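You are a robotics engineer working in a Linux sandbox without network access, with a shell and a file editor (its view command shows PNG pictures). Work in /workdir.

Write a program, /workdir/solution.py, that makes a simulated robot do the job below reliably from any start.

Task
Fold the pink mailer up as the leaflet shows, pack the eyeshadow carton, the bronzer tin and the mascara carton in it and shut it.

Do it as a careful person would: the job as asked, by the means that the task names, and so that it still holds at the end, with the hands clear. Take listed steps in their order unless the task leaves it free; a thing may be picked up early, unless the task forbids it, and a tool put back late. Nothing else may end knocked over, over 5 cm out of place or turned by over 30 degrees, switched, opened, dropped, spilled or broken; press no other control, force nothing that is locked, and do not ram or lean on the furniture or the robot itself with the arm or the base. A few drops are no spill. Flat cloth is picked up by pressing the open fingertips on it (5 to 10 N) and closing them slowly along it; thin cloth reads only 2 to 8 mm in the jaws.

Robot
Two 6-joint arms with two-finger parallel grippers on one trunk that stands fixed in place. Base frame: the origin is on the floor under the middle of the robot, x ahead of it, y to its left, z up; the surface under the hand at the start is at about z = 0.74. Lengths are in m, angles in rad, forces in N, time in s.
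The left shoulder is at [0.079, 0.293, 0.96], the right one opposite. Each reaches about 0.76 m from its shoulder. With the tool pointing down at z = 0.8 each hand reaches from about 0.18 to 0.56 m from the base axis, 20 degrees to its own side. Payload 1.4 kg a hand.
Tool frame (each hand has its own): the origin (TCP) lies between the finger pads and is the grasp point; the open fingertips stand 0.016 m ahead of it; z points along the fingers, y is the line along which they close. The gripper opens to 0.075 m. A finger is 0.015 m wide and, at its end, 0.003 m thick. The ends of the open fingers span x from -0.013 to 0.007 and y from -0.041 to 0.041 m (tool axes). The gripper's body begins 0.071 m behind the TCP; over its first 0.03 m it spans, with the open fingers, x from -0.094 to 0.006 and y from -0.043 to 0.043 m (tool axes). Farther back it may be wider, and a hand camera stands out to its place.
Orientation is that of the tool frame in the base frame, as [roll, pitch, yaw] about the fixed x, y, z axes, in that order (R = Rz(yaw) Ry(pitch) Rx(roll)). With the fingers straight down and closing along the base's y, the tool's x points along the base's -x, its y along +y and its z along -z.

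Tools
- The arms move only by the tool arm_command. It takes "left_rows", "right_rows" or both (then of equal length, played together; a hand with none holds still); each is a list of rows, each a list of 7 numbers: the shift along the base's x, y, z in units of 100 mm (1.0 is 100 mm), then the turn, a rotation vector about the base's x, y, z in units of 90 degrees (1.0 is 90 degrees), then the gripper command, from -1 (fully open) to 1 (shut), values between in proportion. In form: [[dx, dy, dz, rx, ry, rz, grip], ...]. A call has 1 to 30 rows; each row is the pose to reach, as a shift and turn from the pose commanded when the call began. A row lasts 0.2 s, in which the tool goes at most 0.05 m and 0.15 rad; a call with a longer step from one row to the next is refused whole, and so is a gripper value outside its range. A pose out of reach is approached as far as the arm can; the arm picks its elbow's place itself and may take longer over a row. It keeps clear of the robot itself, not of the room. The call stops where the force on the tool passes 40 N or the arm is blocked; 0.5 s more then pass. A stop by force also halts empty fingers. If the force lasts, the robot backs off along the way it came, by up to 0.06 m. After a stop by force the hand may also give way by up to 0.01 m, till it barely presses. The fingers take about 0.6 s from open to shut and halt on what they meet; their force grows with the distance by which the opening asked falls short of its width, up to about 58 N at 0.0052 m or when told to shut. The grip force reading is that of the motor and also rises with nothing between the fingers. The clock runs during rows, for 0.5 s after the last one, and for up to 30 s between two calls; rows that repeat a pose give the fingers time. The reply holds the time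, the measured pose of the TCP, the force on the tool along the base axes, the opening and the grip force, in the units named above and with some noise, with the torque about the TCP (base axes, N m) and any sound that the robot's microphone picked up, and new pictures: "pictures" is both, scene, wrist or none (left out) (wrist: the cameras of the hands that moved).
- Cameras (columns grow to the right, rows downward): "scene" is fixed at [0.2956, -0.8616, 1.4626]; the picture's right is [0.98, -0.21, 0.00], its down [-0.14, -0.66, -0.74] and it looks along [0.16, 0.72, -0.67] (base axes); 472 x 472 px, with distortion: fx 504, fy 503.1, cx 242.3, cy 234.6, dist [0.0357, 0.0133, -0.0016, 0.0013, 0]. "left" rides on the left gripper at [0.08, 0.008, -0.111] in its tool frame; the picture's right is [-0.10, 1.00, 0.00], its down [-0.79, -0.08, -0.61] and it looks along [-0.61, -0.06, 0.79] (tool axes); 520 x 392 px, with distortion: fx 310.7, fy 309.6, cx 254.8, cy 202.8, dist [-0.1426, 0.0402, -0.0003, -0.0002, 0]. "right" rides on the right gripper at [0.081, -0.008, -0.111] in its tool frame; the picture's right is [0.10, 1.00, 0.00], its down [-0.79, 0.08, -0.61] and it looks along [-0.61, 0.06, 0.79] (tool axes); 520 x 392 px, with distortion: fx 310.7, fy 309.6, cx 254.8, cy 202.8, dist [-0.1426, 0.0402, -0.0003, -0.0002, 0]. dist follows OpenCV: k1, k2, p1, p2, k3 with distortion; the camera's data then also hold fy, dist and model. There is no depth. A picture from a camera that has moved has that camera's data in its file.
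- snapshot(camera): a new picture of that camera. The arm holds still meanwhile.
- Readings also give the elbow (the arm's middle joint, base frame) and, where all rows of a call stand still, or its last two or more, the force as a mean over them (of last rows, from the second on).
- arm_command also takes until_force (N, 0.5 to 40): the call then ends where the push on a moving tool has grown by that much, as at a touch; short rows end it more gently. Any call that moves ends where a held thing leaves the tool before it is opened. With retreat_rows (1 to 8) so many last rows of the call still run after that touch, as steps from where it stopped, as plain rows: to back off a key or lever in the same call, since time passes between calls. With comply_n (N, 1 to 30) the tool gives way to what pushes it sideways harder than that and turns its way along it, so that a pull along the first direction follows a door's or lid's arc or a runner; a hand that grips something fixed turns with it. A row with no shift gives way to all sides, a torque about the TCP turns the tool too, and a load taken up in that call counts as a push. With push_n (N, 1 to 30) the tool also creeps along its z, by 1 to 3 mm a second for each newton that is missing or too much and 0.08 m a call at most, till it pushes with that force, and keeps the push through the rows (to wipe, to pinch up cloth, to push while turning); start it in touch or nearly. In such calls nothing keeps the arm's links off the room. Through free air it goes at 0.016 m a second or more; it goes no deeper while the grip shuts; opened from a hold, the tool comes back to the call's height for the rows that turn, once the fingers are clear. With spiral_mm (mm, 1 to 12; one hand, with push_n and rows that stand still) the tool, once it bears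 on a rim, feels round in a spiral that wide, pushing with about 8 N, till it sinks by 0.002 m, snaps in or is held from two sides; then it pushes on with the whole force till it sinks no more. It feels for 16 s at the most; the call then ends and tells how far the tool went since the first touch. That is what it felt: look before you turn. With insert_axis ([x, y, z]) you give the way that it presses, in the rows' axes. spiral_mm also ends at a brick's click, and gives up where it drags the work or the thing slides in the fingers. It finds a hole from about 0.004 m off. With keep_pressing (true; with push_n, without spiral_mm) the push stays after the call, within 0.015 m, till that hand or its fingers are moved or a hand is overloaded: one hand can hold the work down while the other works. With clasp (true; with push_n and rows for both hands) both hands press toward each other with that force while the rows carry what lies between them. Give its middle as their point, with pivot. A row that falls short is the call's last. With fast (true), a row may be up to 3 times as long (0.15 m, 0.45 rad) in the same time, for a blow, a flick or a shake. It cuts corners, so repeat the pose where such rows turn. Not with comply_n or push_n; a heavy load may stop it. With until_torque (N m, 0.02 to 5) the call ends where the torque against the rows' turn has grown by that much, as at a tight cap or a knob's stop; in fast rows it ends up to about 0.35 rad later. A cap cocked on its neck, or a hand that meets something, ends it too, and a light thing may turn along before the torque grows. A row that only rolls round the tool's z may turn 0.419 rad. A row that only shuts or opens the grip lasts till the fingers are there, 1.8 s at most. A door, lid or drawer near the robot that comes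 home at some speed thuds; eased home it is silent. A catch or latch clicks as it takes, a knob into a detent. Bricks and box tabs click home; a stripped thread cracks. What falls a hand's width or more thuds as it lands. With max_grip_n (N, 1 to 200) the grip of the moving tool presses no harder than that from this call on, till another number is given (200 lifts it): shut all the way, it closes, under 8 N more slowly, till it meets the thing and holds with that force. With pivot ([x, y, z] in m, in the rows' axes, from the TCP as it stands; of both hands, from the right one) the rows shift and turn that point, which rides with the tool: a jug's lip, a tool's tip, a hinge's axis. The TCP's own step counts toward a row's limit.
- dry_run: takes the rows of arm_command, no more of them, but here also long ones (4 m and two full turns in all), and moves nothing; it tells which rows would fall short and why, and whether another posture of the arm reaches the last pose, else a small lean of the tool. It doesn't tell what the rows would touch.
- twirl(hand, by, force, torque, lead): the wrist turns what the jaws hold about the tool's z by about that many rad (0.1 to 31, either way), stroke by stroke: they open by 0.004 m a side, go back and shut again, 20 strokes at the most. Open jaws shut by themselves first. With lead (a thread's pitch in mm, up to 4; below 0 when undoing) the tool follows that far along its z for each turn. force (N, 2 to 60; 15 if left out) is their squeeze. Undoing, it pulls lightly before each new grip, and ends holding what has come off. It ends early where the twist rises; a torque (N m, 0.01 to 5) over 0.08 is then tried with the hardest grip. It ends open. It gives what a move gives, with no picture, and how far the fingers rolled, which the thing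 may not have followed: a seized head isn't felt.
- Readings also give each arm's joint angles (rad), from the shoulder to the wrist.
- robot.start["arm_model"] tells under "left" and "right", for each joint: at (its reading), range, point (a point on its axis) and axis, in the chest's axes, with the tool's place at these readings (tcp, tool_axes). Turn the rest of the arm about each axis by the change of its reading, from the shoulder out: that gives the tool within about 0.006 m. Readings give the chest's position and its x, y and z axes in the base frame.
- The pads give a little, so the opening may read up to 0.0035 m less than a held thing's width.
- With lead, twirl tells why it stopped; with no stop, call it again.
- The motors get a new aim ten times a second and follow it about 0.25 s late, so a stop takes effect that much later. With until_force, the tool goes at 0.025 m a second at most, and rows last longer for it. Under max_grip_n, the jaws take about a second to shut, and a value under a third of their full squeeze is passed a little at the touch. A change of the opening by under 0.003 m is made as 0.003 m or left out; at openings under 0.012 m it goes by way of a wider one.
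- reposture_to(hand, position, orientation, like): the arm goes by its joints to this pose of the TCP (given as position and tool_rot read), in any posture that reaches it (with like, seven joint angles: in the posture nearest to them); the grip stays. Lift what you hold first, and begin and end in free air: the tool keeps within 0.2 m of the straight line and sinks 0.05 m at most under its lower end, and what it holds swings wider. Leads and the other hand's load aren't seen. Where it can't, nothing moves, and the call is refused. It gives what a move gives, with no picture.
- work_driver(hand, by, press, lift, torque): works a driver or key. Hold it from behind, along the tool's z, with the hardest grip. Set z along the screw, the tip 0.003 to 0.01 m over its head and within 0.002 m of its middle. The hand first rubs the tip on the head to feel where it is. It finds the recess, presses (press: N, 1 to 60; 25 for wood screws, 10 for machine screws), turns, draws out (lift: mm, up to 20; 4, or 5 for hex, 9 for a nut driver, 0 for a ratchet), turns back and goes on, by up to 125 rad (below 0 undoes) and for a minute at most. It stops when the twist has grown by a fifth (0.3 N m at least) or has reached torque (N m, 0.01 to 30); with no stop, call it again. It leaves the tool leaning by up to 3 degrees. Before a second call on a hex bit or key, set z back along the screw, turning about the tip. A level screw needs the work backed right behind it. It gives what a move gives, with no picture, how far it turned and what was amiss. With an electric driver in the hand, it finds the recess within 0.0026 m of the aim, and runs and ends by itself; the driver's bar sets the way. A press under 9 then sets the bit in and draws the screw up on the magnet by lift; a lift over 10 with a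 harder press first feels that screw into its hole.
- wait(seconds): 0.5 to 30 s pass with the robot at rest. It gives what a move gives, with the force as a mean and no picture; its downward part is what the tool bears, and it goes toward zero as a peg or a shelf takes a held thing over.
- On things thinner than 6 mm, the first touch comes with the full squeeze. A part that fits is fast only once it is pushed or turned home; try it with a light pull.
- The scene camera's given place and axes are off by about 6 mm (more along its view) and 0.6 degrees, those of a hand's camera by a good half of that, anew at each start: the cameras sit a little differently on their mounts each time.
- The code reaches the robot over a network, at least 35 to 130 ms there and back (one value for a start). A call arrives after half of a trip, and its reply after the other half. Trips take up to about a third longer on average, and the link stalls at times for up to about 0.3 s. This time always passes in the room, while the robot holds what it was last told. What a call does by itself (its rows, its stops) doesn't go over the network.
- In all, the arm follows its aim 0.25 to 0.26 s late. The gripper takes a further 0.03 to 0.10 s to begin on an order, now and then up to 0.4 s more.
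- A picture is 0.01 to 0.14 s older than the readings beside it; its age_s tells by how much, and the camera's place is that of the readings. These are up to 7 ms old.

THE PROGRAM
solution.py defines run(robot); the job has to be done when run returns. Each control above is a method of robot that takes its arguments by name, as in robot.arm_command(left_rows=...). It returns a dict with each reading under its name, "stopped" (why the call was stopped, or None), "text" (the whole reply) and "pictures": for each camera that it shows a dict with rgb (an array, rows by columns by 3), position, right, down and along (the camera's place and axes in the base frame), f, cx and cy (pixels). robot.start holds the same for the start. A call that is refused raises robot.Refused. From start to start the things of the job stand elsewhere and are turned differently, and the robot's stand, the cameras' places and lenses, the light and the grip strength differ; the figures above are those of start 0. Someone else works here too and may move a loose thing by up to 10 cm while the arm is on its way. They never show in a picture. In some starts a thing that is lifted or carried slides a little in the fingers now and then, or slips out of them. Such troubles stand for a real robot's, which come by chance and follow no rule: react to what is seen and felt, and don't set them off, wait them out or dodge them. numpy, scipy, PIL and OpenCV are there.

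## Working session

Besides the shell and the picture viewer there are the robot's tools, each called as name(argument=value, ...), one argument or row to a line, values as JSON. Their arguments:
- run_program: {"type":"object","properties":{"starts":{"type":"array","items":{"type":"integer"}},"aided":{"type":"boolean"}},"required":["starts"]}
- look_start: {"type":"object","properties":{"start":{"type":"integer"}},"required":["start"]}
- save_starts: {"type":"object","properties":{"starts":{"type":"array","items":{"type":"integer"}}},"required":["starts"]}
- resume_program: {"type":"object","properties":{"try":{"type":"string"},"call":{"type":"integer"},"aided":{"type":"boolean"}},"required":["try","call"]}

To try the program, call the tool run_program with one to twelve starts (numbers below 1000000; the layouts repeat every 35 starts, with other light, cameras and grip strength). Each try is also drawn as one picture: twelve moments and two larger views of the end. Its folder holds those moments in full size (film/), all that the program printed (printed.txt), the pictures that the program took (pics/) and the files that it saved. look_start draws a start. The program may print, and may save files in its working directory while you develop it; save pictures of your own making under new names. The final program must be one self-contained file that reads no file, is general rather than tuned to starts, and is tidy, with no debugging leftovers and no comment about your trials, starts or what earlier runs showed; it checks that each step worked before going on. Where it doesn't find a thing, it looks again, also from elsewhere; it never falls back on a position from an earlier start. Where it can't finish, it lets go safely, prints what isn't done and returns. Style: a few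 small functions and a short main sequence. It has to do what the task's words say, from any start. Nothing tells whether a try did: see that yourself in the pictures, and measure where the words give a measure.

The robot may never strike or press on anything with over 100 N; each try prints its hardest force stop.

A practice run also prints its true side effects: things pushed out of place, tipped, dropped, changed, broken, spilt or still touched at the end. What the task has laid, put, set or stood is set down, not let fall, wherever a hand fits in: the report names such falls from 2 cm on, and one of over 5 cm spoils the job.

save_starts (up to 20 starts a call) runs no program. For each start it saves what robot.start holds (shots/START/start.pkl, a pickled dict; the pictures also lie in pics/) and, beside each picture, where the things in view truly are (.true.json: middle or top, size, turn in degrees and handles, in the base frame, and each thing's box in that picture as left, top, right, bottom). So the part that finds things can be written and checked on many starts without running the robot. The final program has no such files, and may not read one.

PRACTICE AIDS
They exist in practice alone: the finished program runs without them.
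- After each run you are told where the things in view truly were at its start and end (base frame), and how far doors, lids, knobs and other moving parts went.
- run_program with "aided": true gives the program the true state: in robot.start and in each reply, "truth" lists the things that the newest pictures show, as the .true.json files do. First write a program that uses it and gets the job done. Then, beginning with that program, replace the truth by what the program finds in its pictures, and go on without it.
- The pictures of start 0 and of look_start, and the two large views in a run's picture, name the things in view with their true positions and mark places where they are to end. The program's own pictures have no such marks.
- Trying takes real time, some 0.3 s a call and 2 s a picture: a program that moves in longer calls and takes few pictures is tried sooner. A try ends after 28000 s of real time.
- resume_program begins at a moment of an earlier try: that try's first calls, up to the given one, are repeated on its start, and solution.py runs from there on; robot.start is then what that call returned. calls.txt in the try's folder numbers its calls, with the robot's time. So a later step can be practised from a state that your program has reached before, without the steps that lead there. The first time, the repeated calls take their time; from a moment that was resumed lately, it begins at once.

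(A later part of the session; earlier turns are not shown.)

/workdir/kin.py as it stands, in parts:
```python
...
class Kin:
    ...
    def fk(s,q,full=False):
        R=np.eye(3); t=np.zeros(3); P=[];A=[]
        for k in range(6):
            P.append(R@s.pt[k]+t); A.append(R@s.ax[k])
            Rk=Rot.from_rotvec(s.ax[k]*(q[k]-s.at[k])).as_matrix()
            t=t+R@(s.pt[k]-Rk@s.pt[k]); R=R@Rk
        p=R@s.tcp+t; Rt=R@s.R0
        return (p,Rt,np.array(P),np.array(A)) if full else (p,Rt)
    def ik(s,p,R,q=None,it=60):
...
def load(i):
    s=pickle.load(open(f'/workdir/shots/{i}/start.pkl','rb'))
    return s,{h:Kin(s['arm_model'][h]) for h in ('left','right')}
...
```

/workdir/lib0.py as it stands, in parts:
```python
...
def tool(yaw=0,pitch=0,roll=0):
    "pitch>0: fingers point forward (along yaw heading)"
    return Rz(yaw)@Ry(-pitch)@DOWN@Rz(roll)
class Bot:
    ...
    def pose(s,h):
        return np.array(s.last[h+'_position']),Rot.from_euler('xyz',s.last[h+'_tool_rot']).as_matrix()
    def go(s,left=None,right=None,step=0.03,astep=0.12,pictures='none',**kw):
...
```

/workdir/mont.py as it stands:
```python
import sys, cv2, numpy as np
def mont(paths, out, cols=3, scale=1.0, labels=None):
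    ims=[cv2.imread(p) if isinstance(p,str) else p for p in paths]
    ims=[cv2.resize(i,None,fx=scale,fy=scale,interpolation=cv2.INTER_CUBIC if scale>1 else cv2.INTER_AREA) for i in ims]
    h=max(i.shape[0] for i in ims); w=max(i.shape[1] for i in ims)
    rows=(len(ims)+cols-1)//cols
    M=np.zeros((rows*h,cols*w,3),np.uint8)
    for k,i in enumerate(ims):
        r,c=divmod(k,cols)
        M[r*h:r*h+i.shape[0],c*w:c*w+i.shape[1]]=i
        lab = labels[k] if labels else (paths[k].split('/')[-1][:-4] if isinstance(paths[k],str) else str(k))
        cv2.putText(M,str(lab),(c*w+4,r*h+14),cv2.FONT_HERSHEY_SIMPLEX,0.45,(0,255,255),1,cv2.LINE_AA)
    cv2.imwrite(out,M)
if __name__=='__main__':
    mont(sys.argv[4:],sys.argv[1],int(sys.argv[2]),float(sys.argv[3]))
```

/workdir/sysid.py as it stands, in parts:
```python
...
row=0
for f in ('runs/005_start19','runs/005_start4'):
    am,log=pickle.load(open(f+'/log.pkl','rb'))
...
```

View /workdir/tmp/a.png

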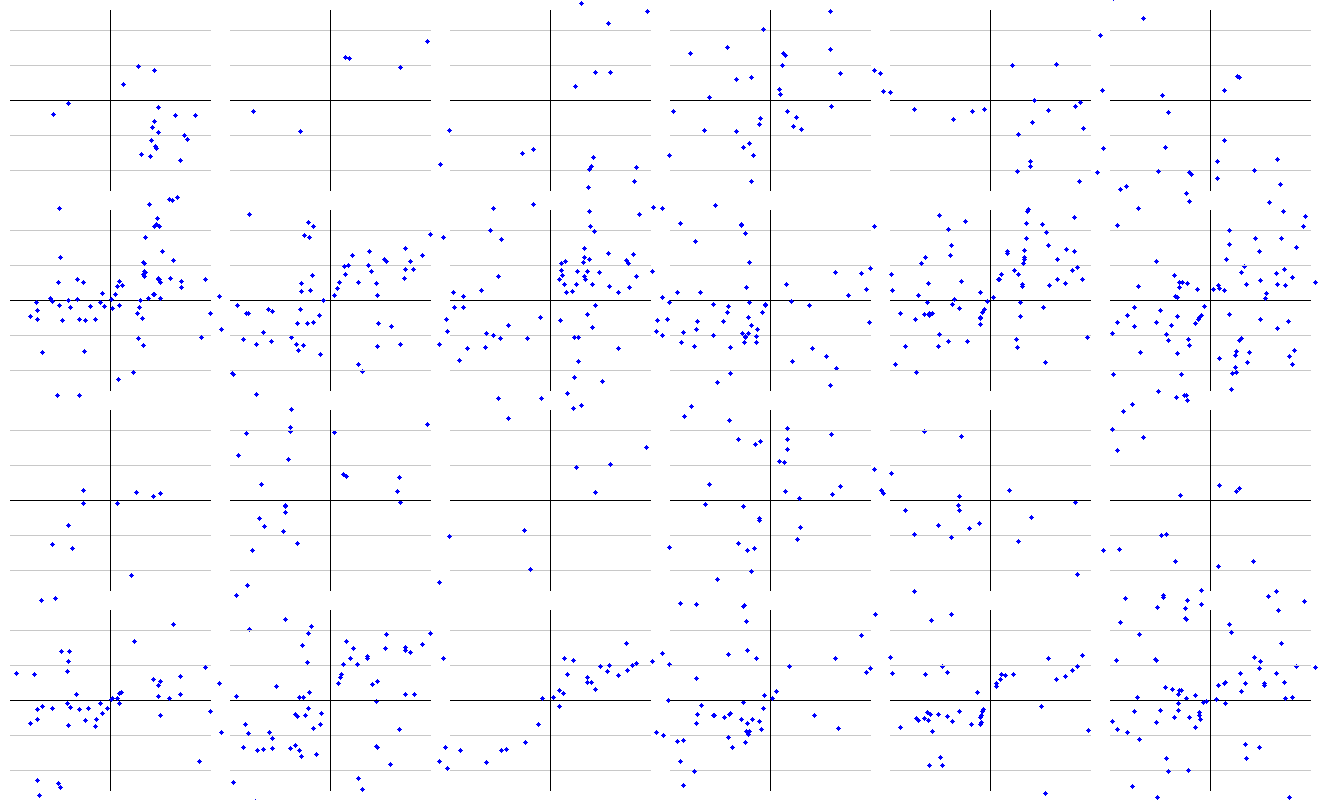

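```bash
cd /workdir; cat > exp.py <<'EOF'
def run(robot):
    b=Bot(robot); rng=np.random.default_rng(1); log=[]
    b.go(left=([0.44,0.24,0.85],tool(0,10),1),right=([0.44,-0.24,0.85],tool(0,10),1))
    base={h:b.cmd[h] for h in ('left','right')}
    for k in range(70):
        a={}
        for h in base:
            if k%3==2:
                a[h]=(b.cmd[h][0]+rng.normal(0,0.004,3),b.cmd[h][1],1)
            else:
                a[h]=(base[h][0]+rng.uniform(-1,1,3)*[0.05,0.08,0.04],Rot.from_rotvec(rng.uniform(-.25,.25,3)).as_matrix()@tool(0,12),1)
        r=b.go(**a,step=0.03 if k<35 else 0.008,astep=0.12 if k<35 else 0.04)
        e={h:(b.cmd[h],r[h+'_joint angles'],b.pose(h),r[h+'_force']+r[h+'_wrist_torque']) for h in base}
        if k%10==0:
            r=robot.wait(seconds=1); b.last=r
            e['later']={h:r[h+'_joint angles'] for h in base}
        e['t']=r['text']
        log.append(e)
    pickle.dump((robot.start['arm_model'],log),open('log.pkl','wb'))
    p,R=b.pose('left')
    r=robot.reposture_to(hand='left',position=[0.4,0.2,0.9],orientation=list(Rot.from_matrix(tool(0,0)).as_euler('xyz')))
    print(r['text'])
    print(robot.dry_run(left_rows=[[0,0,0,0,0,0,1]])['text'])
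EOF
cat lib0.py exp.py > solution.py
```

```text
(no output)
```

run_program(
  starts=[19],
)

```text
start 19: the program ran to its end; ended at 136 s after 80 calls; force stops 0; side effects: none; picture: runs/006_start19/film.png
truly, at the start (base frame, m): pink mailer middle [0.379, -0.035, 0.741], turned -87.0 degrees; eyeshadow carton middle [0.289, 0.272, 0.748], turned 73.0 degrees; pink mailer inside top [0.383, -0.035, 0.743], turned -87.0 degrees; bronzer tin middle [0.4, 0.297, 0.748], turned -75.0 degrees; mascara carton middle [0.331, -0.357, 0.749], turned -54.0 degrees; pink mailer right front ear middle [0.295, -0.16, 0.741], turned to -0.0 degrees (shut 90.0, open 0.0); pink mailer left front ear middle [0.283, 0.08, 0.741], turned to -0.0 degrees (shut 90.0, open 0.0); pink mailer left wall top middle [0.37, 0.137, 0.741], turned to 0.0 degrees (shut 90.0, open 0.0); pink mailer left outer wall middle [0.372, 0.099, 0.741], turned to -0.0 degrees (shut 90.0, open 0.0); pink mailer left inner wall middle [0.368, 0.176, 0.741], turned to 0.0 degrees (shut 90.0, open 0.0); pink mailer right outer wall middle [0.386, -0.169, 0.741], turned to -0.0 degrees (shut 90.0, open 0.0); pink mailer front wall middle [0.288, -0.04, 0.741], turned to 0.0 degrees (shut 90.0, open 0.0); pink mailer right wall top middle [0.388, -0.208, 0.741], turned to 0.0 degrees (shut 90.0, open 0.0); pink mailer right inner wall middle [0.39, -0.246, 0.741], turned to 0.0 degrees (shut 90.0, open 0.0); pink mailer left back ear middle [0.464, 0.089, 0.741], turned to 0.0 degrees (shut 90.0, open 0.0); pink mailer right back ear middle [0.476, -0.15, 0.741], turned to 0.0 degrees (shut 90.0, open 0.0)
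truly, at the end (base frame, m): pink mailer middle [0.379, -0.035, 0.741], turned -87.0 degrees; eyeshadow carton middle [0.289, 0.272, 0.748], turned 73.0 degrees; pink mailer inside top [0.383, -0.035, 0.743], turned -87.0 degrees; bronzer tin middle [0.4, 0.297, 0.748], turned -75.0 degrees; pink mailer right inner wall middle [0.39, -0.246, 0.741], turned to 0.0 degrees (shut 90.0, open 0.0); pink mailer right wall top middle [0.388, -0.208, 0.741], turned to 0.0 degrees (shut 90.0, open 0.0); pink mailer left inner wall middle [0.368, 0.176, 0.741], turned to 0.0 degrees (shut 90.0, open 0.0); pink mailer left wall top middle [0.37, 0.137, 0.741], turned to 0.0 degrees (shut 90.0, open 0.0); pink mailer right outer wall middle [0.386, -0.169, 0.741], turned to -0.0 degrees (shut 90.0, open 0.0); pink mailer left outer wall middle [0.372, 0.099, 0.741], turned to -0.0 degrees (shut 90.0, open 0.0); pink mailer right back ear middle [0.476, -0.15, 0.741], turned to 0.0 degrees (shut 90.0, open 0.0); pink mailer left back ear middle [0.464, 0.089, 0.741], turned to 0.0 degrees (shut 90.0, open 0.0); pink mailer right front ear middle [0.295, -0.16, 0.741], turned to -0.0 degrees (shut 90.0, open 0.0); pink mailer left front ear middle [0.283, 0.08, 0.741], turned to -0.0 degrees (shut 90.0, open 0.0); pink mailer right lid wing middle [0.567, -0.139, 0.741], turned to 0.0 degrees (shut 90.0, open 0.0); pink mailer left lid wing middle [0.555, 0.088, 0.741], turned to 0.0 degrees (shut 90.0, open 0.0)
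truly, parts that move: pink mailer right front ear turns from 90 (shut) to 0 (open) degrees: -0 at the start, -0 to -0 on the way, -0 at the end; pink mailer left front ear turns from 90 (shut) to 0 (open) degrees: -0 at the start, -0 to -0 on the way, -0 at the end; pink mailer left wall top turns from 90 (shut) to 0 (open) degrees: 0 at the start, 0 to 0 on the way, 0 at the end; pink mailer left outer wall turns from 90 (shut) to 0 (open) degrees: -0 at the start, -0 to -0 on the way, -0 at the end; pink mailer left inner wall turns from 90 (shut) to 0 (open) degrees: 0 at the start, 0 to 0 on the way, 0 at the end; pink mailer right outer wall turns from 90 (shut) to 0 (open) degrees: -0 at the start, -0 to -0 on the way, -0 at the end; pink mailer front wall turns from 90 (shut) to 0 (open) degrees: 0 at the start, 0 to 0 on the way, 0 at the end; pink mailer right wall top turns from 90 (shut) to 0 (open) degrees: 0 at the start, 0 to 0 on the way, 0 at the end
time: 135.8
left_position: [0.4022, 0.1995, 0.8978]
left_tool_rot: [-3.131, -0.01, 3.138]
left_force: [7.6, -1.7, -0.2]
left_wrist_torque: [-0.04, 0.03, -0.04]
left_width: 0.0
left_grasp_force: 39.4
left_joint angles: [0.25, 0.532, 0.0, 1.48, 1.138, 1.559, 0.246]
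left_elbow: [0.2091, 0.2621, 1.188]
right_position: [0.4172, -0.2649, 0.8863]
right_tool_rot: [2.89, 0.386, 2.971]
right_force: [5.8, 0.3, 0.0]
right_wrist_torque: [0.0, 0.09, -0.04]
right_width: 0.0
right_grasp_force: 37.2
right_joint angles: [-0.007, 0.185, 0.0, 2.032, 0.504, 1.386, 0.155]
right_elbow: [0.129, -0.3001, 1.2188]
chest position: [-0.0001, -0.0001, 0.96]
chest axes: [[1.0, 0.0, 0.0], [0.0, 1.0, 0.0], [0.0, 0.0, 1.0]]
every row is in reach
```

```bash
cd /workdir; sed -i "s#('runs/005_start19','runs/005_start4')#('runs/006_start19',)#; s/4\*200/2*200/" sysid.py; python3 sysid.py; cat runs/006_start19/printed.txt | cut -c1-200 | grep -v right; python3 - <<'EOF'
import pickle,numpy as np
from kin import *
am,log=pickle.load(open('runs/006_start19/log.pkl','rb'))
for h in ('left','right'):
    k=Kin(am[h]); T=[];D=[]
    for e in log:
        (p,R),q,(pm,Rm),F=e[h]; q=np.array(q)[[0,1,3,4,5,6]]
        pp,RR,P,A=k.fk(q,True); J=np.vstack([np.cross(A,pp-P).T,A.T])
        qc,_=k.ik(p,R,q); qm,_=k.ik(pm,Rm,q); T.append(J.T@F); D.append(qc-qm)
    T=np.array(T);D=np.array(D)
    for j in range(6):
        c=np.polyfit(D[:,j],T[:,j],1); print(h,j,c.round(3),np.std(T[:,j]-np.polyval(c,D[:,j])).round(3))
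EOF
```

```text
[0.    0.    0.002 0.    0.    0.   ]
[0. 0. 0. 0. 0. 0.]
[0. 0. 0. 0. 0. 0.]
[0.002 0.    0.    0.    0.002 0.002]
[0. 0. 0. 0. 0. 0.]
[0. 0. 0. 0. 0. 0.]
[0. 0. 0. 0. 0. 0.]
left fk err [ 0.07  0.03  0.03 -0.   -0.01  0.  ] [0.27 0.28 0.24 0.05 0.07 0.06]
0 0.0043 -0.0048 | 1 0.0148 -0.0126 | 2 0.0074 -0.0103 | 3 0.0071 -0.0065 | 4 0.0089 -0.0078 | 5 0.0054 -0.0053 | 
right fk err [-0.01  0.02  0.01 -0.01 -0.   -0.  ] [0.26 0.28 0.31 0.04 0.07 0.05]
0 0.0047 -0.0041 | 1 0.0137 -0.0111 | 2 0.0076 -0.0121 | 3 0.0062 -0.0064 | 4 0.0079 -0.0053 | 5 0.0061 -0.0056 | 
[]
time: 135.8
left_position: [0.4022, 0.1995, 0.8978]
left_tool_rot: [-3.131, -0.01, 3.138]
left_force: [7.6, -1.7, -0.2]
left_wrist_torque: [-0.04, 0.03, -0.04]
left_width: 0.0
left_grasp_force: 39.4
left_joint angles: [0.25, 0.532, 0.0, 1.48, 1.138, 1.559, 0.246]
left_elbow: [0.2091, 0.2621, 1.188]
chest position: [-0.0001, -0.0001, 0.96]
chest axes: [[1.0, 0.0, 0.0], [0.0, 1.0, 0.0], [0.0, 0.0, 1.0]]
every row is in reach
left 0 [-5.3194e+01 -3.6000e-02] 0.279
left 1 [32.185  0.156] 0.537
left 2 [-136.611    0.206] 1.017
left 3 [86.878  0.303] 1.02
left 4 [-3.299  0.014] 0.139
left 5 [-7.287e+00 -6.000e-03] 0.068
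right 0 [-3.0265e+01  9.0000e-03] 0.262
right 1 [36.389  0.159] 0.641
right 2 [-1.3747e+02 -5.4000e-02] 1.099
right 3 [104.9     0.142] 1.023
right 4 [ 0.343 -0.003] 0.1
right 5 [-6.215e+00 -3.000e-03] 0.066
```

View /workdir/tmp/a.png

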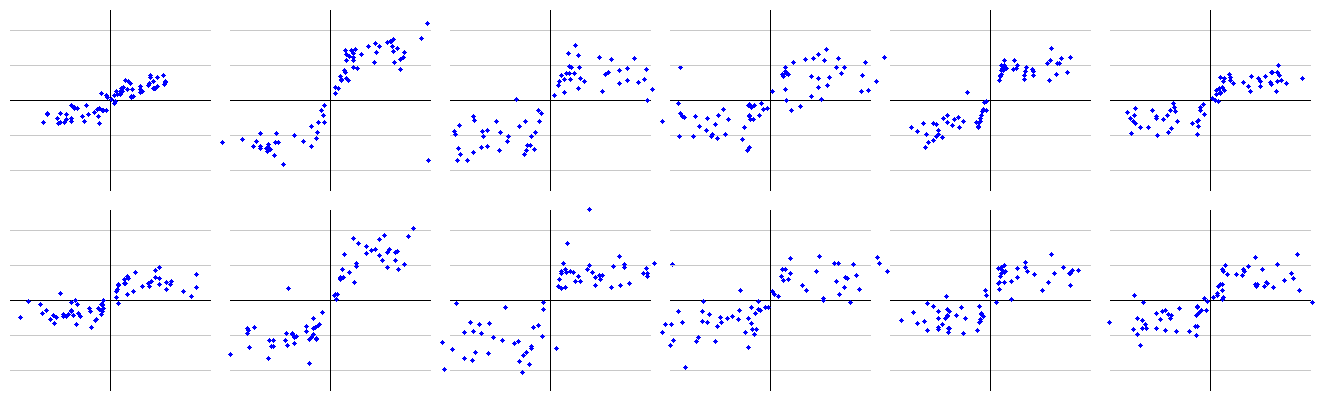

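```bash
cd /workdir
cat > lib.py <<'EOF'
import numpy as np, cv2, pickle
from scipy.spatial.transform import Rotation as Rot
HANDS=('left','right')
SLACK=np.array([.0045,.013,.009,.0065,.0075,.0055])
def Rz(d): return Rot.from_euler('z',d,degrees=True).as_matrix()
def Ry(d): return Rot.from_euler('y',d,degrees=True).as_matrix()
def Rx(d): return Rot.from_euler('x',d,degrees=True).as_matrix()
def rexp(v): return cv2.Rodrigues(np.asarray(v,float))[0]
def rlog(R): return Rot.from_matrix(R).as_rotvec()
DOWN=np.diag([-1.,1.,-1.])
def tool(yaw=0,pitch=0,roll=0):
    return Rz(yaw)@Ry(-pitch)@DOWN@Rz(roll)
class Kin:
    def __init__(s, model, chest):
        keep=[0,1,3,4,5,6]
        s.at=np.array(model['at'])[keep]; s.rng=np.array(model['range'])[keep]
        s.pt=np.array(model['point'])[keep]+chest; s.ax=np.array(model['axis'])[keep]
        s.ax/=np.linalg.norm(s.ax,axis=1)[:,None]
        s.tcp=np.array(model['tcp'])+chest
        s.R0=Rot.from_matrix(np.array(model['tool_axes']).T).as_matrix()
    def fk(s,q,full=False):
        R=np.eye(3); t=np.zeros(3); P=[];A=[]
        for k in range(6):
            P.append(R@s.pt[k]+t); A.append(R@s.ax[k])
            Rk=rexp(s.ax[k]*(q[k]-s.at[k]))
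            t=t+R@(s.pt[k]-Rk@s.pt[k]); R=R@Rk
        p=R@s.tcp+t; Rt=R@s.R0
        return (p,Rt,np.array(P),np.array(A)) if full else (p,Rt)
    def ik(s,p,R,q,it=40):
        q=np.array(q,float)
        for _ in range(it):
            pp,RR,P,A=s.fk(q,True)
            e=np.r_[p-pp,0.2*rlog(R@RR.T)]
            if np.abs(e).max()<3e-5: break
            J=np.vstack([np.cross(A,pp-P).T,0.2*A.T])
            dq=J.T@np.linalg.solve(J@J.T+1e-5*np.eye(6),e)
            dq*=min(1,0.4/np.abs(dq).max())
            q=np.clip(q+dq,s.rng[:,0]+.02,s.rng[:,1]-.02)
        return q,np.linalg.norm(e)
class Bot:
    def __init__(s,robot):
        s.r=robot; s.last=robot.start; s.cmd={}; s.grip={}; s.kin={}; s.q={}; s.slack={}; s.aim={}; s.n=0
        am=robot.start.get('arm_model')
        if am is None: am=pickle.load(open('/workdir/shots/0/start.pkl','rb'))['arm_model']
        for h in HANDS:
            s.kin[h]=Kin(am[h],np.array([0,0,.96]))
            s.grip[h]=float(np.clip(1-2*s.last[h+'_width']/0.075,-1,1))
            s.resync(h)
    def joints(s,h): return np.array(s.last[h+'_joint angles'])[[0,1,3,4,5,6]]
    def resync(s,h):
        s.aim[h]=s.cmd[h]=s.pose(h); s.q[h]=s.kin[h].ik(*s.pose(h),s.joints(h))[0]; s.slack[h]=np.zeros(6)
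    def pose(s,h):
        return np.array(s.last[h+'_position']),Rot.from_euler('xyz',s.last[h+'_tool_rot']).as_matrix()
    def go(s,left=None,right=None,step=0.025,astep=0.10,pictures='none',hold=0,**kw):
        W={h:w if isinstance(w,list) else [w] for h,w in (('left',left),('right',right)) if w is not None}
        nseg=max(len(w) for w in W.values())
        cur={h:(*s.aim[h],s.grip[h]) for h in W}; rows={h:[] for h in W}
        for k in range(nseg):
            tg={};n=1
            for h in W:
                w=W[h][min(k,len(W[h])-1)]
                tg[h]=tuple(cur[h][i] if w[i] is None else w[i] for i in range(3))
                n=max(n,int(np.ceil(np.linalg.norm(np.array(tg[h][0])-cur[h][0])/step)),int(np.ceil(np.linalg.norm(rlog(tg[h][1]@cur[h][1].T))/astep)))
            for h in W:
                rv=rlog(tg[h][1]@cur[h][1].T)
                for i in range(1,n+1):
                    f=i/n; p=cur[h][0]+f*(np.array(tg[h][0])-cur[h][0]); R=rexp(rv*f)@cur[h][1]
                    q,e=s.kin[h].ik(p,R,s.q[h])
                    if e>0.002 and i==n: print('IK short',h,round(e,4),q.round(2))
                    s.slack[h]=np.clip(s.slack[h]+(q-s.q[h])*8,-SLACK,SLACK); s.q[h]=q
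                    rows[h].append((*s.kin[h].fk(q+s.slack[h]),tg[h][2]))
                cur[h]=(np.array(tg[h][0],float),tg[h][1],tg[h][2])
        for h in W: s.aim[h]=cur[h][:2]; rows[h]+=rows[h][-1:]*hold
        N=len(next(iter(rows.values())))
        for a in range(0,N,30):
            args={}
            for h in W:
                p0,R0=s.cmd[h]
                args[h+'_rows']=[[*map(float,(p-p0)*10),*map(float,rlog(R@R0.T)/(np.pi/2)),float(g)] for p,R,g in rows[h][a:a+30]]
            s.last=s.r.arm_command(**args,pictures=pictures if a+30>=N else 'none',**kw); s.n+=1
            for h in W:
                p,R,g=rows[h][a:a+30][-1]; s.cmd[h]=(p,R); s.grip[h]=g
            for l in s.last['text'].split('\n'):
                if 'reach' in l:
                    print('REACH',l[:220])
                    s.resync(l.split()[0]) if l.split()[0] in HANDS else None
            if s.last['stopped']:
                print('STOP',s.last['stopped'])
                for h in W: s.resync(h)
                break
        return s.last
    def err(s,h):
        p,R=s.pose(h); return ((p-s.aim[h][0])*1000).round(1),np.degrees(rlog(R@s.aim[h][1].T)).round(1)
def TT(r): return {t['name'].replace('pink mailer ',''):t for t in r['truth']}
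def ang(r,tag=''):
    T=TT(r); m=T.get('pink mailer')
    ab=lambda n:''.join(w[0].upper() for w in n.split())
    print(tag,f"{m['centre'][0]:.3f},{m['centre'][1]:.3f},{m['centre'][2]:.3f} y{m['yaw']:.0f} t{m['tilt']:.0f}" if m else '',' '.join(f"{ab(n)}={t['now']:.0f}" for n,t in sorted(T.items()) if 'now' in t and abs(t['now'])>0.5))
class Frame:
    def __init__(s,c,yaw): s.c=np.array([c[0],c[1],0.74]); s.yaw=yaw; s.R=Rz(yaw)
    def p(s,u,v,z): return s.c+s.R@np.array([u,v,z])/1000
    def inv(s,p): return s.R.T@(p-s.c)*1000
def at(p,R,g,off=(0,0,0.016)):
    return (np.array(p)-R@np.array(off),R,g)
np.set_printoptions(suppress=True)
def st(b,h,M,off=(0,0,0.016)):
    p,R=b.pose(h); t=M.inv(p+R@np.array(off)); a=M.inv(b.aim[h][0]+b.aim[h][1]@np.array(off))
    return f"{h[0]} {t.round(0)} e{(t-a).round(0)}"
def sind(d): return np.sin(np.radians(d))
def cosd(d): return np.cos(np.radians(d))
EOF
cat > exp.py <<'EOF'
def run(robot):
    b=Bot(robot); m=TT(robot.start)['pink mailer']; M=Frame(m['centre'],m['yaw'])
    H=M.yaw+90
    RL=tool(H-20,0)
    off=(0,-0.0375,0.016)
    R=tool(H,0)@Rx(-55)
    if (R@np.array([0,-1,0]))[2]>0: R=tool(H,0)@Rx(55)
    b.go(left=at(M.p(-70,0,40),RL,1),right=at(M.p(262,0,60),R,-1,off))
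    b.go(left=at(M.p(-70,0,-18),RL,1),right=at(M.p(255,0,-2),R,-1,off),step=0.01)
    r=b.go(right=at(M.p(232,0,-1),R,-1,off),step=0.005,pictures='both'); ang(r,st(b,'right',M,off))
    def arc(a,rad): return at(M.p(98+rad*cosd(a),0,rad*sind(a)),R,-1,off)
    for a in (5,10,15,20,30,40):
        r=b.go(right=arc(a,134),step=0.005); ang(r,f'{a} '+st(b,'right',M,off))
    r=b.go(right=arc(40,175),step=0.01); ang(r,'released')
    r=robot.wait(seconds=5); ang(r,'5s')
    r=robot.wait(seconds=20); ang(r,'25s')
    b.go(right=at(M.p(275,0,2),R,-1,off))
    r=b.go(right=at(M.p(200,0,2),R,-1,off),step=0.01,pictures='both'); ang(r,'under')
    for top in (60,90,120):
        r=b.go(right=[arc(a,55) for a in range(10,top+1,10)],step=0.01); ang(r,f'{top} '+st(b,'right',M,off))
        r=robot.wait(seconds=3); ang(r,'held')
        r=b.go(right=[arc(a,55) for a in range(top,9,-10)],step=0.01); ang(r,'released')
        r=robot.wait(seconds=10); ang(r,'10s')
    robot.snapshot(camera='right')
EOF
cat lib.py exp.py > solution.py
```

```text
(no output)
```

run_program(
  starts=[19],
  aided=true,
)

```text
start 19: the program ran to its end; ended at 103 s after 27 calls; force stops 0; side effects: gift is still touched; picture: runs/007_start19/film.png
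truly, at the start (base frame, m): pink mailer middle [0.379, -0.035, 0.741], turned -87.0 degrees; eyeshadow carton middle [0.289, 0.272, 0.748], turned 73.0 degrees; pink mailer inside top [0.383, -0.035, 0.743], turned -87.0 degrees; bronzer tin middle [0.4, 0.297, 0.748], turned -75.0 degrees; mascara carton middle [0.331, -0.357, 0.749], turned -54.0 degrees; pink mailer right front ear middle [0.295, -0.16, 0.741], turned to -0.0 degrees (shut 90.0, open 0.0); pink mailer left front ear middle [0.283, 0.08, 0.741], turned to -0.0 degrees (shut 90.0, open 0.0); pink mailer left wall top middle [0.37, 0.137, 0.741], turned to 0.0 degrees (shut 90.0, open 0.0); pink mailer left outer wall middle [0.372, 0.099, 0.741], turned to -0.0 degrees (shut 90.0, open 0.0); pink mailer left inner wall middle [0.368, 0.176, 0.741], turned to 0.0 degrees (shut 90.0, open 0.0); pink mailer right outer wall middle [0.386, -0.169, 0.741], turned to -0.0 degrees (shut 90.0, open 0.0); pink mailer front wall middle [0.288, -0.04, 0.741], turned to 0.0 degrees (shut 90.0, open 0.0); pink mailer right wall top middle [0.388, -0.208, 0.741], turned to 0.0 degrees (shut 90.0, open 0.0); pink mailer right inner wall middle [0.39, -0.246, 0.741], turned to 0.0 degrees (shut 90.0, open 0.0); pink mailer left back ear middle [0.464, 0.089, 0.741], turned to 0.0 degrees (shut 90.0, open 0.0); pink mailer right back ear middle [0.476, -0.15, 0.741], turned to 0.0 degrees (shut 90.0, open 0.0)
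truly, at the end (base frame, m): pink mailer middle [0.381, 0.046, 0.741], turned -87.0 degrees; eyeshadow carton middle [0.288, 0.273, 0.748], turned 75.0 degrees; pink mailer inside top [0.385, 0.046, 0.743], turned -87.0 degrees; bronzer tin middle [0.402, 0.322, 0.748], turned -78.0 degrees; pink mailer right inner wall middle [0.392, -0.165, 0.742], turned to 2.2 degrees (shut 90.0, open 0.0); pink mailer right wall top middle [0.39, -0.127, 0.742], turned to -0.7 degrees (shut 90.0, open 0.0); pink mailer front wall middle [0.29, 0.041, 0.742], turned to 0.0 degrees (shut 90.0, open 0.0); pink mailer back wall middle [0.473, 0.05, 0.741], turned to -0.0 degrees (shut 90.0, open 0.0); pink mailer right outer wall middle [0.388, -0.088, 0.742], turned to 0.1 degrees (shut 90.0, open 0.0); pink mailer left outer wall middle [0.375, 0.18, 0.742], turned to 0.0 degrees (shut 90.0, open 0.0); pink mailer left front ear middle [0.285, 0.161, 0.742], turned to 0.0 degrees (shut 90.0, open 0.0); pink mailer left back ear middle [0.466, 0.17, 0.742], turned to 0.0 degrees (shut 90.0, open 0.0); pink mailer right front ear middle [0.297, -0.079, 0.742], turned to 0.1 degrees (shut 90.0, open 0.0); pink mailer right back ear middle [0.478, -0.07, 0.742], turned to 0.1 degrees (shut 90.0, open 0.0); pink mailer left wall top middle [0.373, 0.218, 0.742], turned to 0.1 degrees (shut 90.0, open 0.0); pink mailer lid middle [0.564, 0.055, 0.741], turned to -0.0 degrees (shut 90.0, open 0.0)
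truly, parts that move: pink mailer right front ear turns from 90 (shut) to 0 (open) degrees: -0 at the start, -0 to 0.1 on the way, 0.1 at the end; pink mailer left front ear turns from 90 (shut) to 0 (open) degrees: -0 at the start, -0 to -0 on the way, 0 at the end; pink mailer left wall top turns from 90 (shut) to 0 (open) degrees: 0 at the start, 0 to 0.1 on the way, 0.1 at the end; pink mailer left outer wall turns from 90 (shut) to 0 (open) degrees: -0 at the start, -0 to 0.1 on the way, 0 at the end; pink mailer left inner wall turns from 90 (shut) to 0 (open) degrees: 0 at the start, 0 to 0 on the way, 0 at the end; pink mailer right outer wall turns from 90 (shut) to 0 (open) degrees: -0 at the start, -0 to 0.1 on the way, 0.1 at the end; pink mailer front wall turns from 90 (shut) to 0 (open) degrees: 0 at the start, 0 to 0 on the way, 0 at the end; pink mailer right wall top turns from 90 (shut) to 0 (open) degrees: 0 at the start, -0.7 to 14.5 on the way, -0.7 at the end
r [245.   6.  -0.] e[13.  6.  1.] 0.379,-0.035,0.741 y-87 t0 
5 r [232.  -2.   9.] e[ 1. -2. -2.] 0.379,-0.035,0.741 y-87 t0 
10 r [230.  -2.  22.] e[-0. -2. -2.] 0.379,-0.035,0.741 y-87 t0 
15 r [227.  -2.  33.] e[ 0. -2. -1.] 0.379,-0.035,0.741 y-87 t0 
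20 r [223.  -2.  44.] e[-0. -2. -1.] 0.379,-0.035,0.741 y-87 t0 
30 r [215.  -1.  67.] e[ 1. -1. -0.] 0.379,-0.035,0.741 y-87 t0 
40 r [200.  -3.  86.] e[-1. -3.  0.] 0.379,-0.035,0.741 y-87 t0 
released 0.379,-0.035,0.741 y-87 t0 
5s 0.379,-0.035,0.741 y-87 t0 
25s 0.379,-0.035,0.741 y-87 t0 
under 0.381,-0.017,0.741 y-86 t0 
60 r [150.   7.  40.] e[24.  7. -7.] 0.381,0.046,0.741 y-87 t0 RIW=16 RWT=14
held 0.381,0.046,0.741 y-87 t0 RIW=16 RWT=14
released 0.381,0.046,0.741 y-87 t0 RIW=2 RWT=-1
10s 0.381,0.046,0.741 y-87 t0 RIW=2 RWT=-1
90 r [98. -1. 55.] e[-0. -1. -0.] 0.381,0.046,0.741 y-87 t0 RIW=2 RWT=-1
held 0.381,0.046,0.741 y-87 t0 RIW=2 RWT=-1
released 0.381,0.046,0.741 y-87 t0 RIW=2 RWT=-1
10s 0.381,0.046,0.741 y-87 t0 RIW=2 RWT=-1
120 r [71. -2. 46.] e[ 1. -2. -2.] 0.381,0.046,0.741 y-87 t0 RIW=2 RWT=-1
held 0.381,0.046,0.741 y-87 t0 RIW=2 RWT=-1
released 0.381,0.046,0.741 y-87 t0 RIW=2 RWT=-1
10s 0.381,0.046,0.741 y-87 t0 RIW=2 RWT=-1
```

```bash
cd /workdir; python3 -c "
from mont import *
import glob
a=cv2.imread('runs/004_start19/pics/040_right.png')[0:270,120:300]
c=cv2.imread('runs/004_start19/pics/040_right.png')[30:210,340:520]
d=cv2.imread('runs/004_start19/pics/015_right.png')[20:290,130:310]
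mont([a,c,d],'tmp/a.png',3,3.5)
"
```

```text
(no output)
```

View /workdir/tmp/a.png

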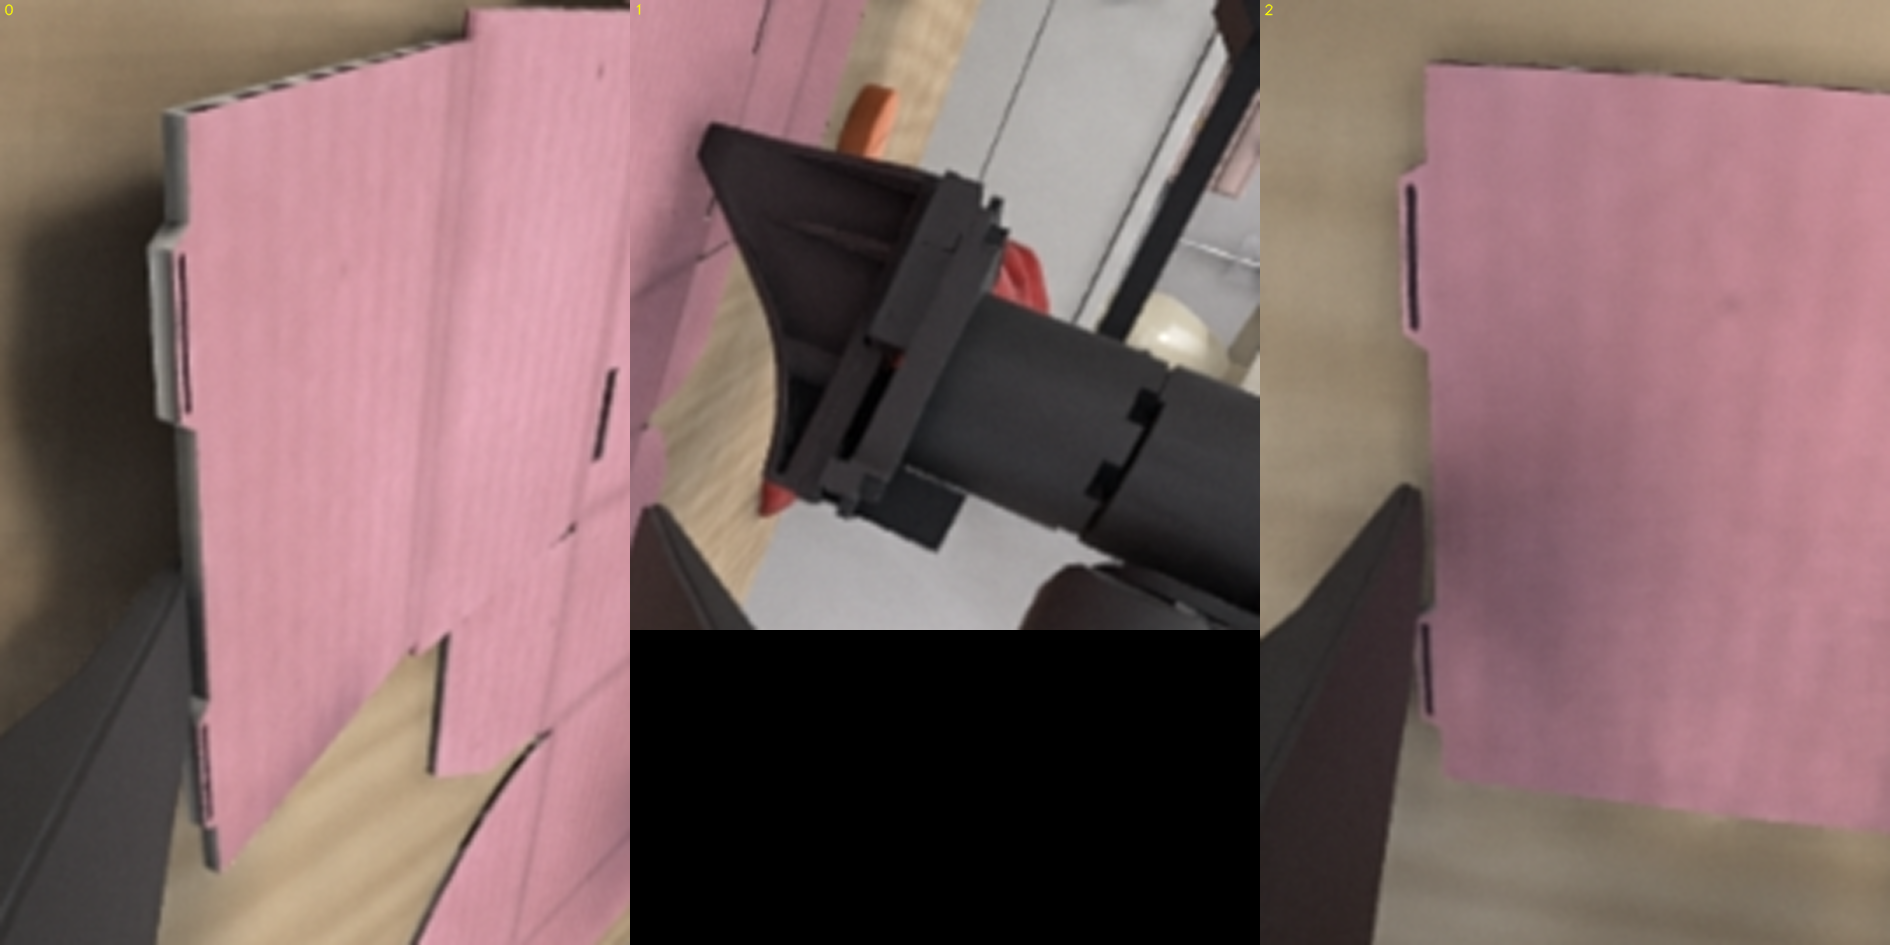

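```bash
cd /workdir; cat > exp.py <<'EOF'
def run(robot):
    b=Bot(robot); m=TT(robot.start)['pink mailer']; M=Frame(m['centre'],m['yaw'])
    H=M.yaw+90
    RL=tool(H-20,0)
    off=(0,-0.0375,0.016)
    R=tool(H,0)@Rx(-55)
    if (R@np.array([0,-1,0]))[2]>0: R=tool(H,0)@Rx(55)
    b.go(left=at(M.p(-70,0,40),RL,1),right=at(M.p(252,0,60),R,-1,off))
    b.go(left=at(M.p(-70,0,-28),RL,1),right=at(M.p(248,0,-1),R,-1,off),step=0.01)
    r=b.go(right=at(M.p(222,0,-0.5),R,-1,off),step=0.005,pictures='both'); ang(r,st(b,'right',M,off))
    def arc(a,rad): return at(M.p(92+rad*cosd(a),0,rad*sind(a)),R,-1,off)
    for a in (5,10,20,30,40):
        r=b.go(right=arc(a,130),step=0.005); ang(r,f'{a} '+st(b,'right',M,off))
    robot.snapshot(camera='right')
    r=b.go(right=arc(35,175),step=0.01); ang(r,'released')
    r=robot.wait(seconds=5); ang(r,'5s')
    r=robot.wait(seconds=20); ang(r,'25s')
    b.go(right=at(M.p(265,0,2),R,-1,off))
    r=b.go(right=at(M.p(200,0,2),R,-1,off),step=0.01,pictures='both'); ang(r,'under')
    for top in (60,90,120):
        r=b.go(right=[arc(a,55) for a in range(10,top+1,10)],step=0.01); ang(r,f'{top} '+st(b,'right',M,off))
        r=robot.wait(seconds=3); robot.snapshot(camera='right')
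        r=b.go(right=[arc(a,55) for a in range(top,9,-10)],step=0.01); ang(r,'released')
        r=robot.wait(seconds=10); ang(r,'10s')
    robot.snapshot(camera='right')
EOF
cat lib.py exp.py > solution.py
```

```text
(no output)
```

run_program(
  starts=[19],
  aided=true,
)

```text
start 19: the program ran to its end; ended at 103 s after 30 calls; force stops 0; side effects: gift is still touched; gift right inner is still touched; picture: runs/008_start19/film.png
truly, at the start (base frame, m): pink mailer middle [0.379, -0.035, 0.741], turned -87.0 degrees; eyeshadow carton middle [0.289, 0.272, 0.748], turned 73.0 degrees; pink mailer inside top [0.383, -0.035, 0.743], turned -87.0 degrees; bronzer tin middle [0.4, 0.297, 0.748], turned -75.0 degrees; mascara carton middle [0.331, -0.357, 0.749], turned -54.0 degrees; pink mailer right front ear middle [0.295, -0.16, 0.741], turned to -0.0 degrees (shut 90.0, open 0.0); pink mailer left front ear middle [0.283, 0.08, 0.741], turned to -0.0 degrees (shut 90.0, open 0.0); pink mailer left wall top middle [0.37, 0.137, 0.741], turned to 0.0 degrees (shut 90.0, open 0.0); pink mailer left outer wall middle [0.372, 0.099, 0.741], turned to -0.0 degrees (shut 90.0, open 0.0); pink mailer left inner wall middle [0.368, 0.176, 0.741], turned to 0.0 degrees (shut 90.0, open 0.0); pink mailer right outer wall middle [0.386, -0.169, 0.741], turned to -0.0 degrees (shut 90.0, open 0.0); pink mailer front wall middle [0.288, -0.04, 0.741], turned to 0.0 degrees (shut 90.0, open 0.0); pink mailer right wall top middle [0.388, -0.208, 0.741], turned to 0.0 degrees (shut 90.0, open 0.0); pink mailer right inner wall middle [0.39, -0.246, 0.741], turned to 0.0 degrees (shut 90.0, open 0.0); pink mailer left back ear middle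 [0.464, 0.089, 0.741], turned to 0.0 degrees (shut 90.0, open 0.0); pink mailer right back ear middle [0.476, -0.15, 0.741], turned to 0.0 degrees (shut 90.0, open 0.0)
truly, at the end (base frame, m): pink mailer middle [0.382, -0.03, 0.741], turned -86.0 degrees; eyeshadow carton middle [0.289, 0.272, 0.748], turned 73.0 degrees; pink mailer inside top [0.386, -0.029, 0.743], turned -86.0 degrees; bronzer tin middle [0.4, 0.297, 0.748], turned -75.0 degrees; pink mailer right wall top middle [0.391, -0.155, 0.81], turned to -34.6 degrees (shut 90.0, open 0.0); pink mailer right inner wall middle [0.394, -0.191, 0.821], turned to -20.4 degrees (shut 90.0, open 0.0); pink mailer right outer wall middle [0.39, -0.14, 0.775], turned to 69.9 degrees (shut 90.0, open 0.0); pink mailer left outer wall middle [0.371, 0.104, 0.742], turned to 0.0 degrees (shut 90.0, open 0.0); pink mailer left wall top middle [0.368, 0.143, 0.742], turned to -0.0 degrees (shut 90.0, open 0.0); pink mailer left back ear middle [0.463, 0.097, 0.742], turned to 0.0 degrees (shut 90.0, open 0.0); pink mailer left front ear middle [0.282, 0.083, 0.742], turned to 0.0 degrees (shut 90.0, open 0.0); pink mailer right front ear middle [0.301, -0.156, 0.742], turned to 0.0 degrees (shut 90.0, open 0.0); pink mailer right back ear middle [0.481, -0.142, 0.742], turned to 0.0 degrees (shut 90.0, open 0.0); pink mailer back wall middle [0.474, -0.022, 0.742], turned to 0.0 degrees (shut 90.0, open 0.0); pink mailer front wall middle [0.29, -0.037, 0.742], turned to 0.0 degrees (shut 90.0, open 0.0); pink mailer left inner wall middle [0.365, 0.181, 0.742], turned to -0.0 degrees (shut 90.0, open 0.0)
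truly, parts that move: pink mailer right front ear turns from 90 (shut) to 0 (open) degrees: -0 at the start, -0 to -0 on the way, 0 at the end; pink mailer left front ear turns from 90 (shut) to 0 (open) degrees: -0 at the start, -0 to -0 on the way, 0 at the end; pink mailer left wall top turns from 90 (shut) to 0 (open) degrees: 0 at the start, 0 to 0 on the way, -0 at the end; pink mailer left outer wall turns from 90 (shut) to 0 (open) degrees: -0 at the start, -0 to -0 on the way, 0 at the end; pink mailer left inner wall turns from 90 (shut) to 0 (open) degrees: 0 at the start, 0 to 0 on the way, -0 at the end; pink mailer right outer wall turns from 90 (shut) to 0 (open) degrees: -0 at the start, -0 to 117.6 on the way, 69.9 at the end; pink mailer front wall turns from 90 (shut) to 0 (open) degrees: 0 at the start, 0 to 0 on the way, 0 at the end; pink mailer right wall top turns from 90 (shut) to 0 (open) degrees: 0 at the start, -38 to 29.1 on the way, -34.6 at the end
r [243.  -1.   1.] e[21. -1.  1.] 0.380,-0.035,0.741 y-87 t0 
5 r [243.  -0.   4.] e[22. -0. -8.] 0.380,-0.035,0.741 y-87 t0 RIW=1 RWT=1
10 r [242.   1.  14.] e[22.  1. -9.] 0.380,-0.034,0.741 y-87 t0 RIW=4 RWT=4
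20 r [234.   2.  36.] e[20.  2. -8.] 0.380,-0.034,0.741 y-87 t0 RIW=13 ROW=1 RWT=13
30 r [214.   1.  62.] e[10.  1. -3.] 0.380,-0.034,0.741 y-87 t0 RIW=22 ROW=2 RWT=29
40 r [193.  -2.  83.] e[ 1. -2. -0.] 0.380,-0.034,0.741 y-87 t0 RIW=5 RWT=8
released 0.380,-0.034,0.741 y-87 t0 RIW=5 RWT=8
5s 0.380,-0.034,0.741 y-87 t0 RIW=5 RWT=8
25s 0.380,-0.034,0.741 y-87 t0 RIW=5 RWT=8
under 0.380,-0.034,0.741 y-87 t0 RIW=7 ROW=2 RWT=11
60 r [145.   8.  42.] e[26.  8. -5.] 0.382,-0.030,0.741 y-86 t0 RIW=-4 ROW=38 RWT=3
released 0.382,-0.030,0.741 y-86 t0 RIW=10 ROW=7 RWT=20
10s 0.382,-0.030,0.741 y-86 t0 RIW=10 ROW=6 RWT=20
90 r [101.   6.  56.] e[9. 6. 1.] 0.382,-0.030,0.741 y-86 t0 RIW=-28 ROW=86 RWT=-38
released 0.382,-0.030,0.741 y-86 t0 RIW=-22 ROW=50 RWT=-31
10s 0.382,-0.030,0.741 y-86 t0 RIW=-22 ROW=50 RWT=-31
120 r [66.  3. 50.] e[2. 3. 2.] 0.382,-0.030,0.741 y-86 t0 RIW=-13 ROW=117 RWT=-24
released 0.382,-0.030,0.741 y-86 t0 RIW=-20 ROW=70 RWT=-35
10s 0.382,-0.030,0.741 y-86 t0 RIW=-20 ROW=70 RWT=-35
```

```bash
cd /workdir; python3 mont.py tmp/a.png 4 0.9 runs/008_start19/pics/0*_right.png
```

```text
(no output)
```

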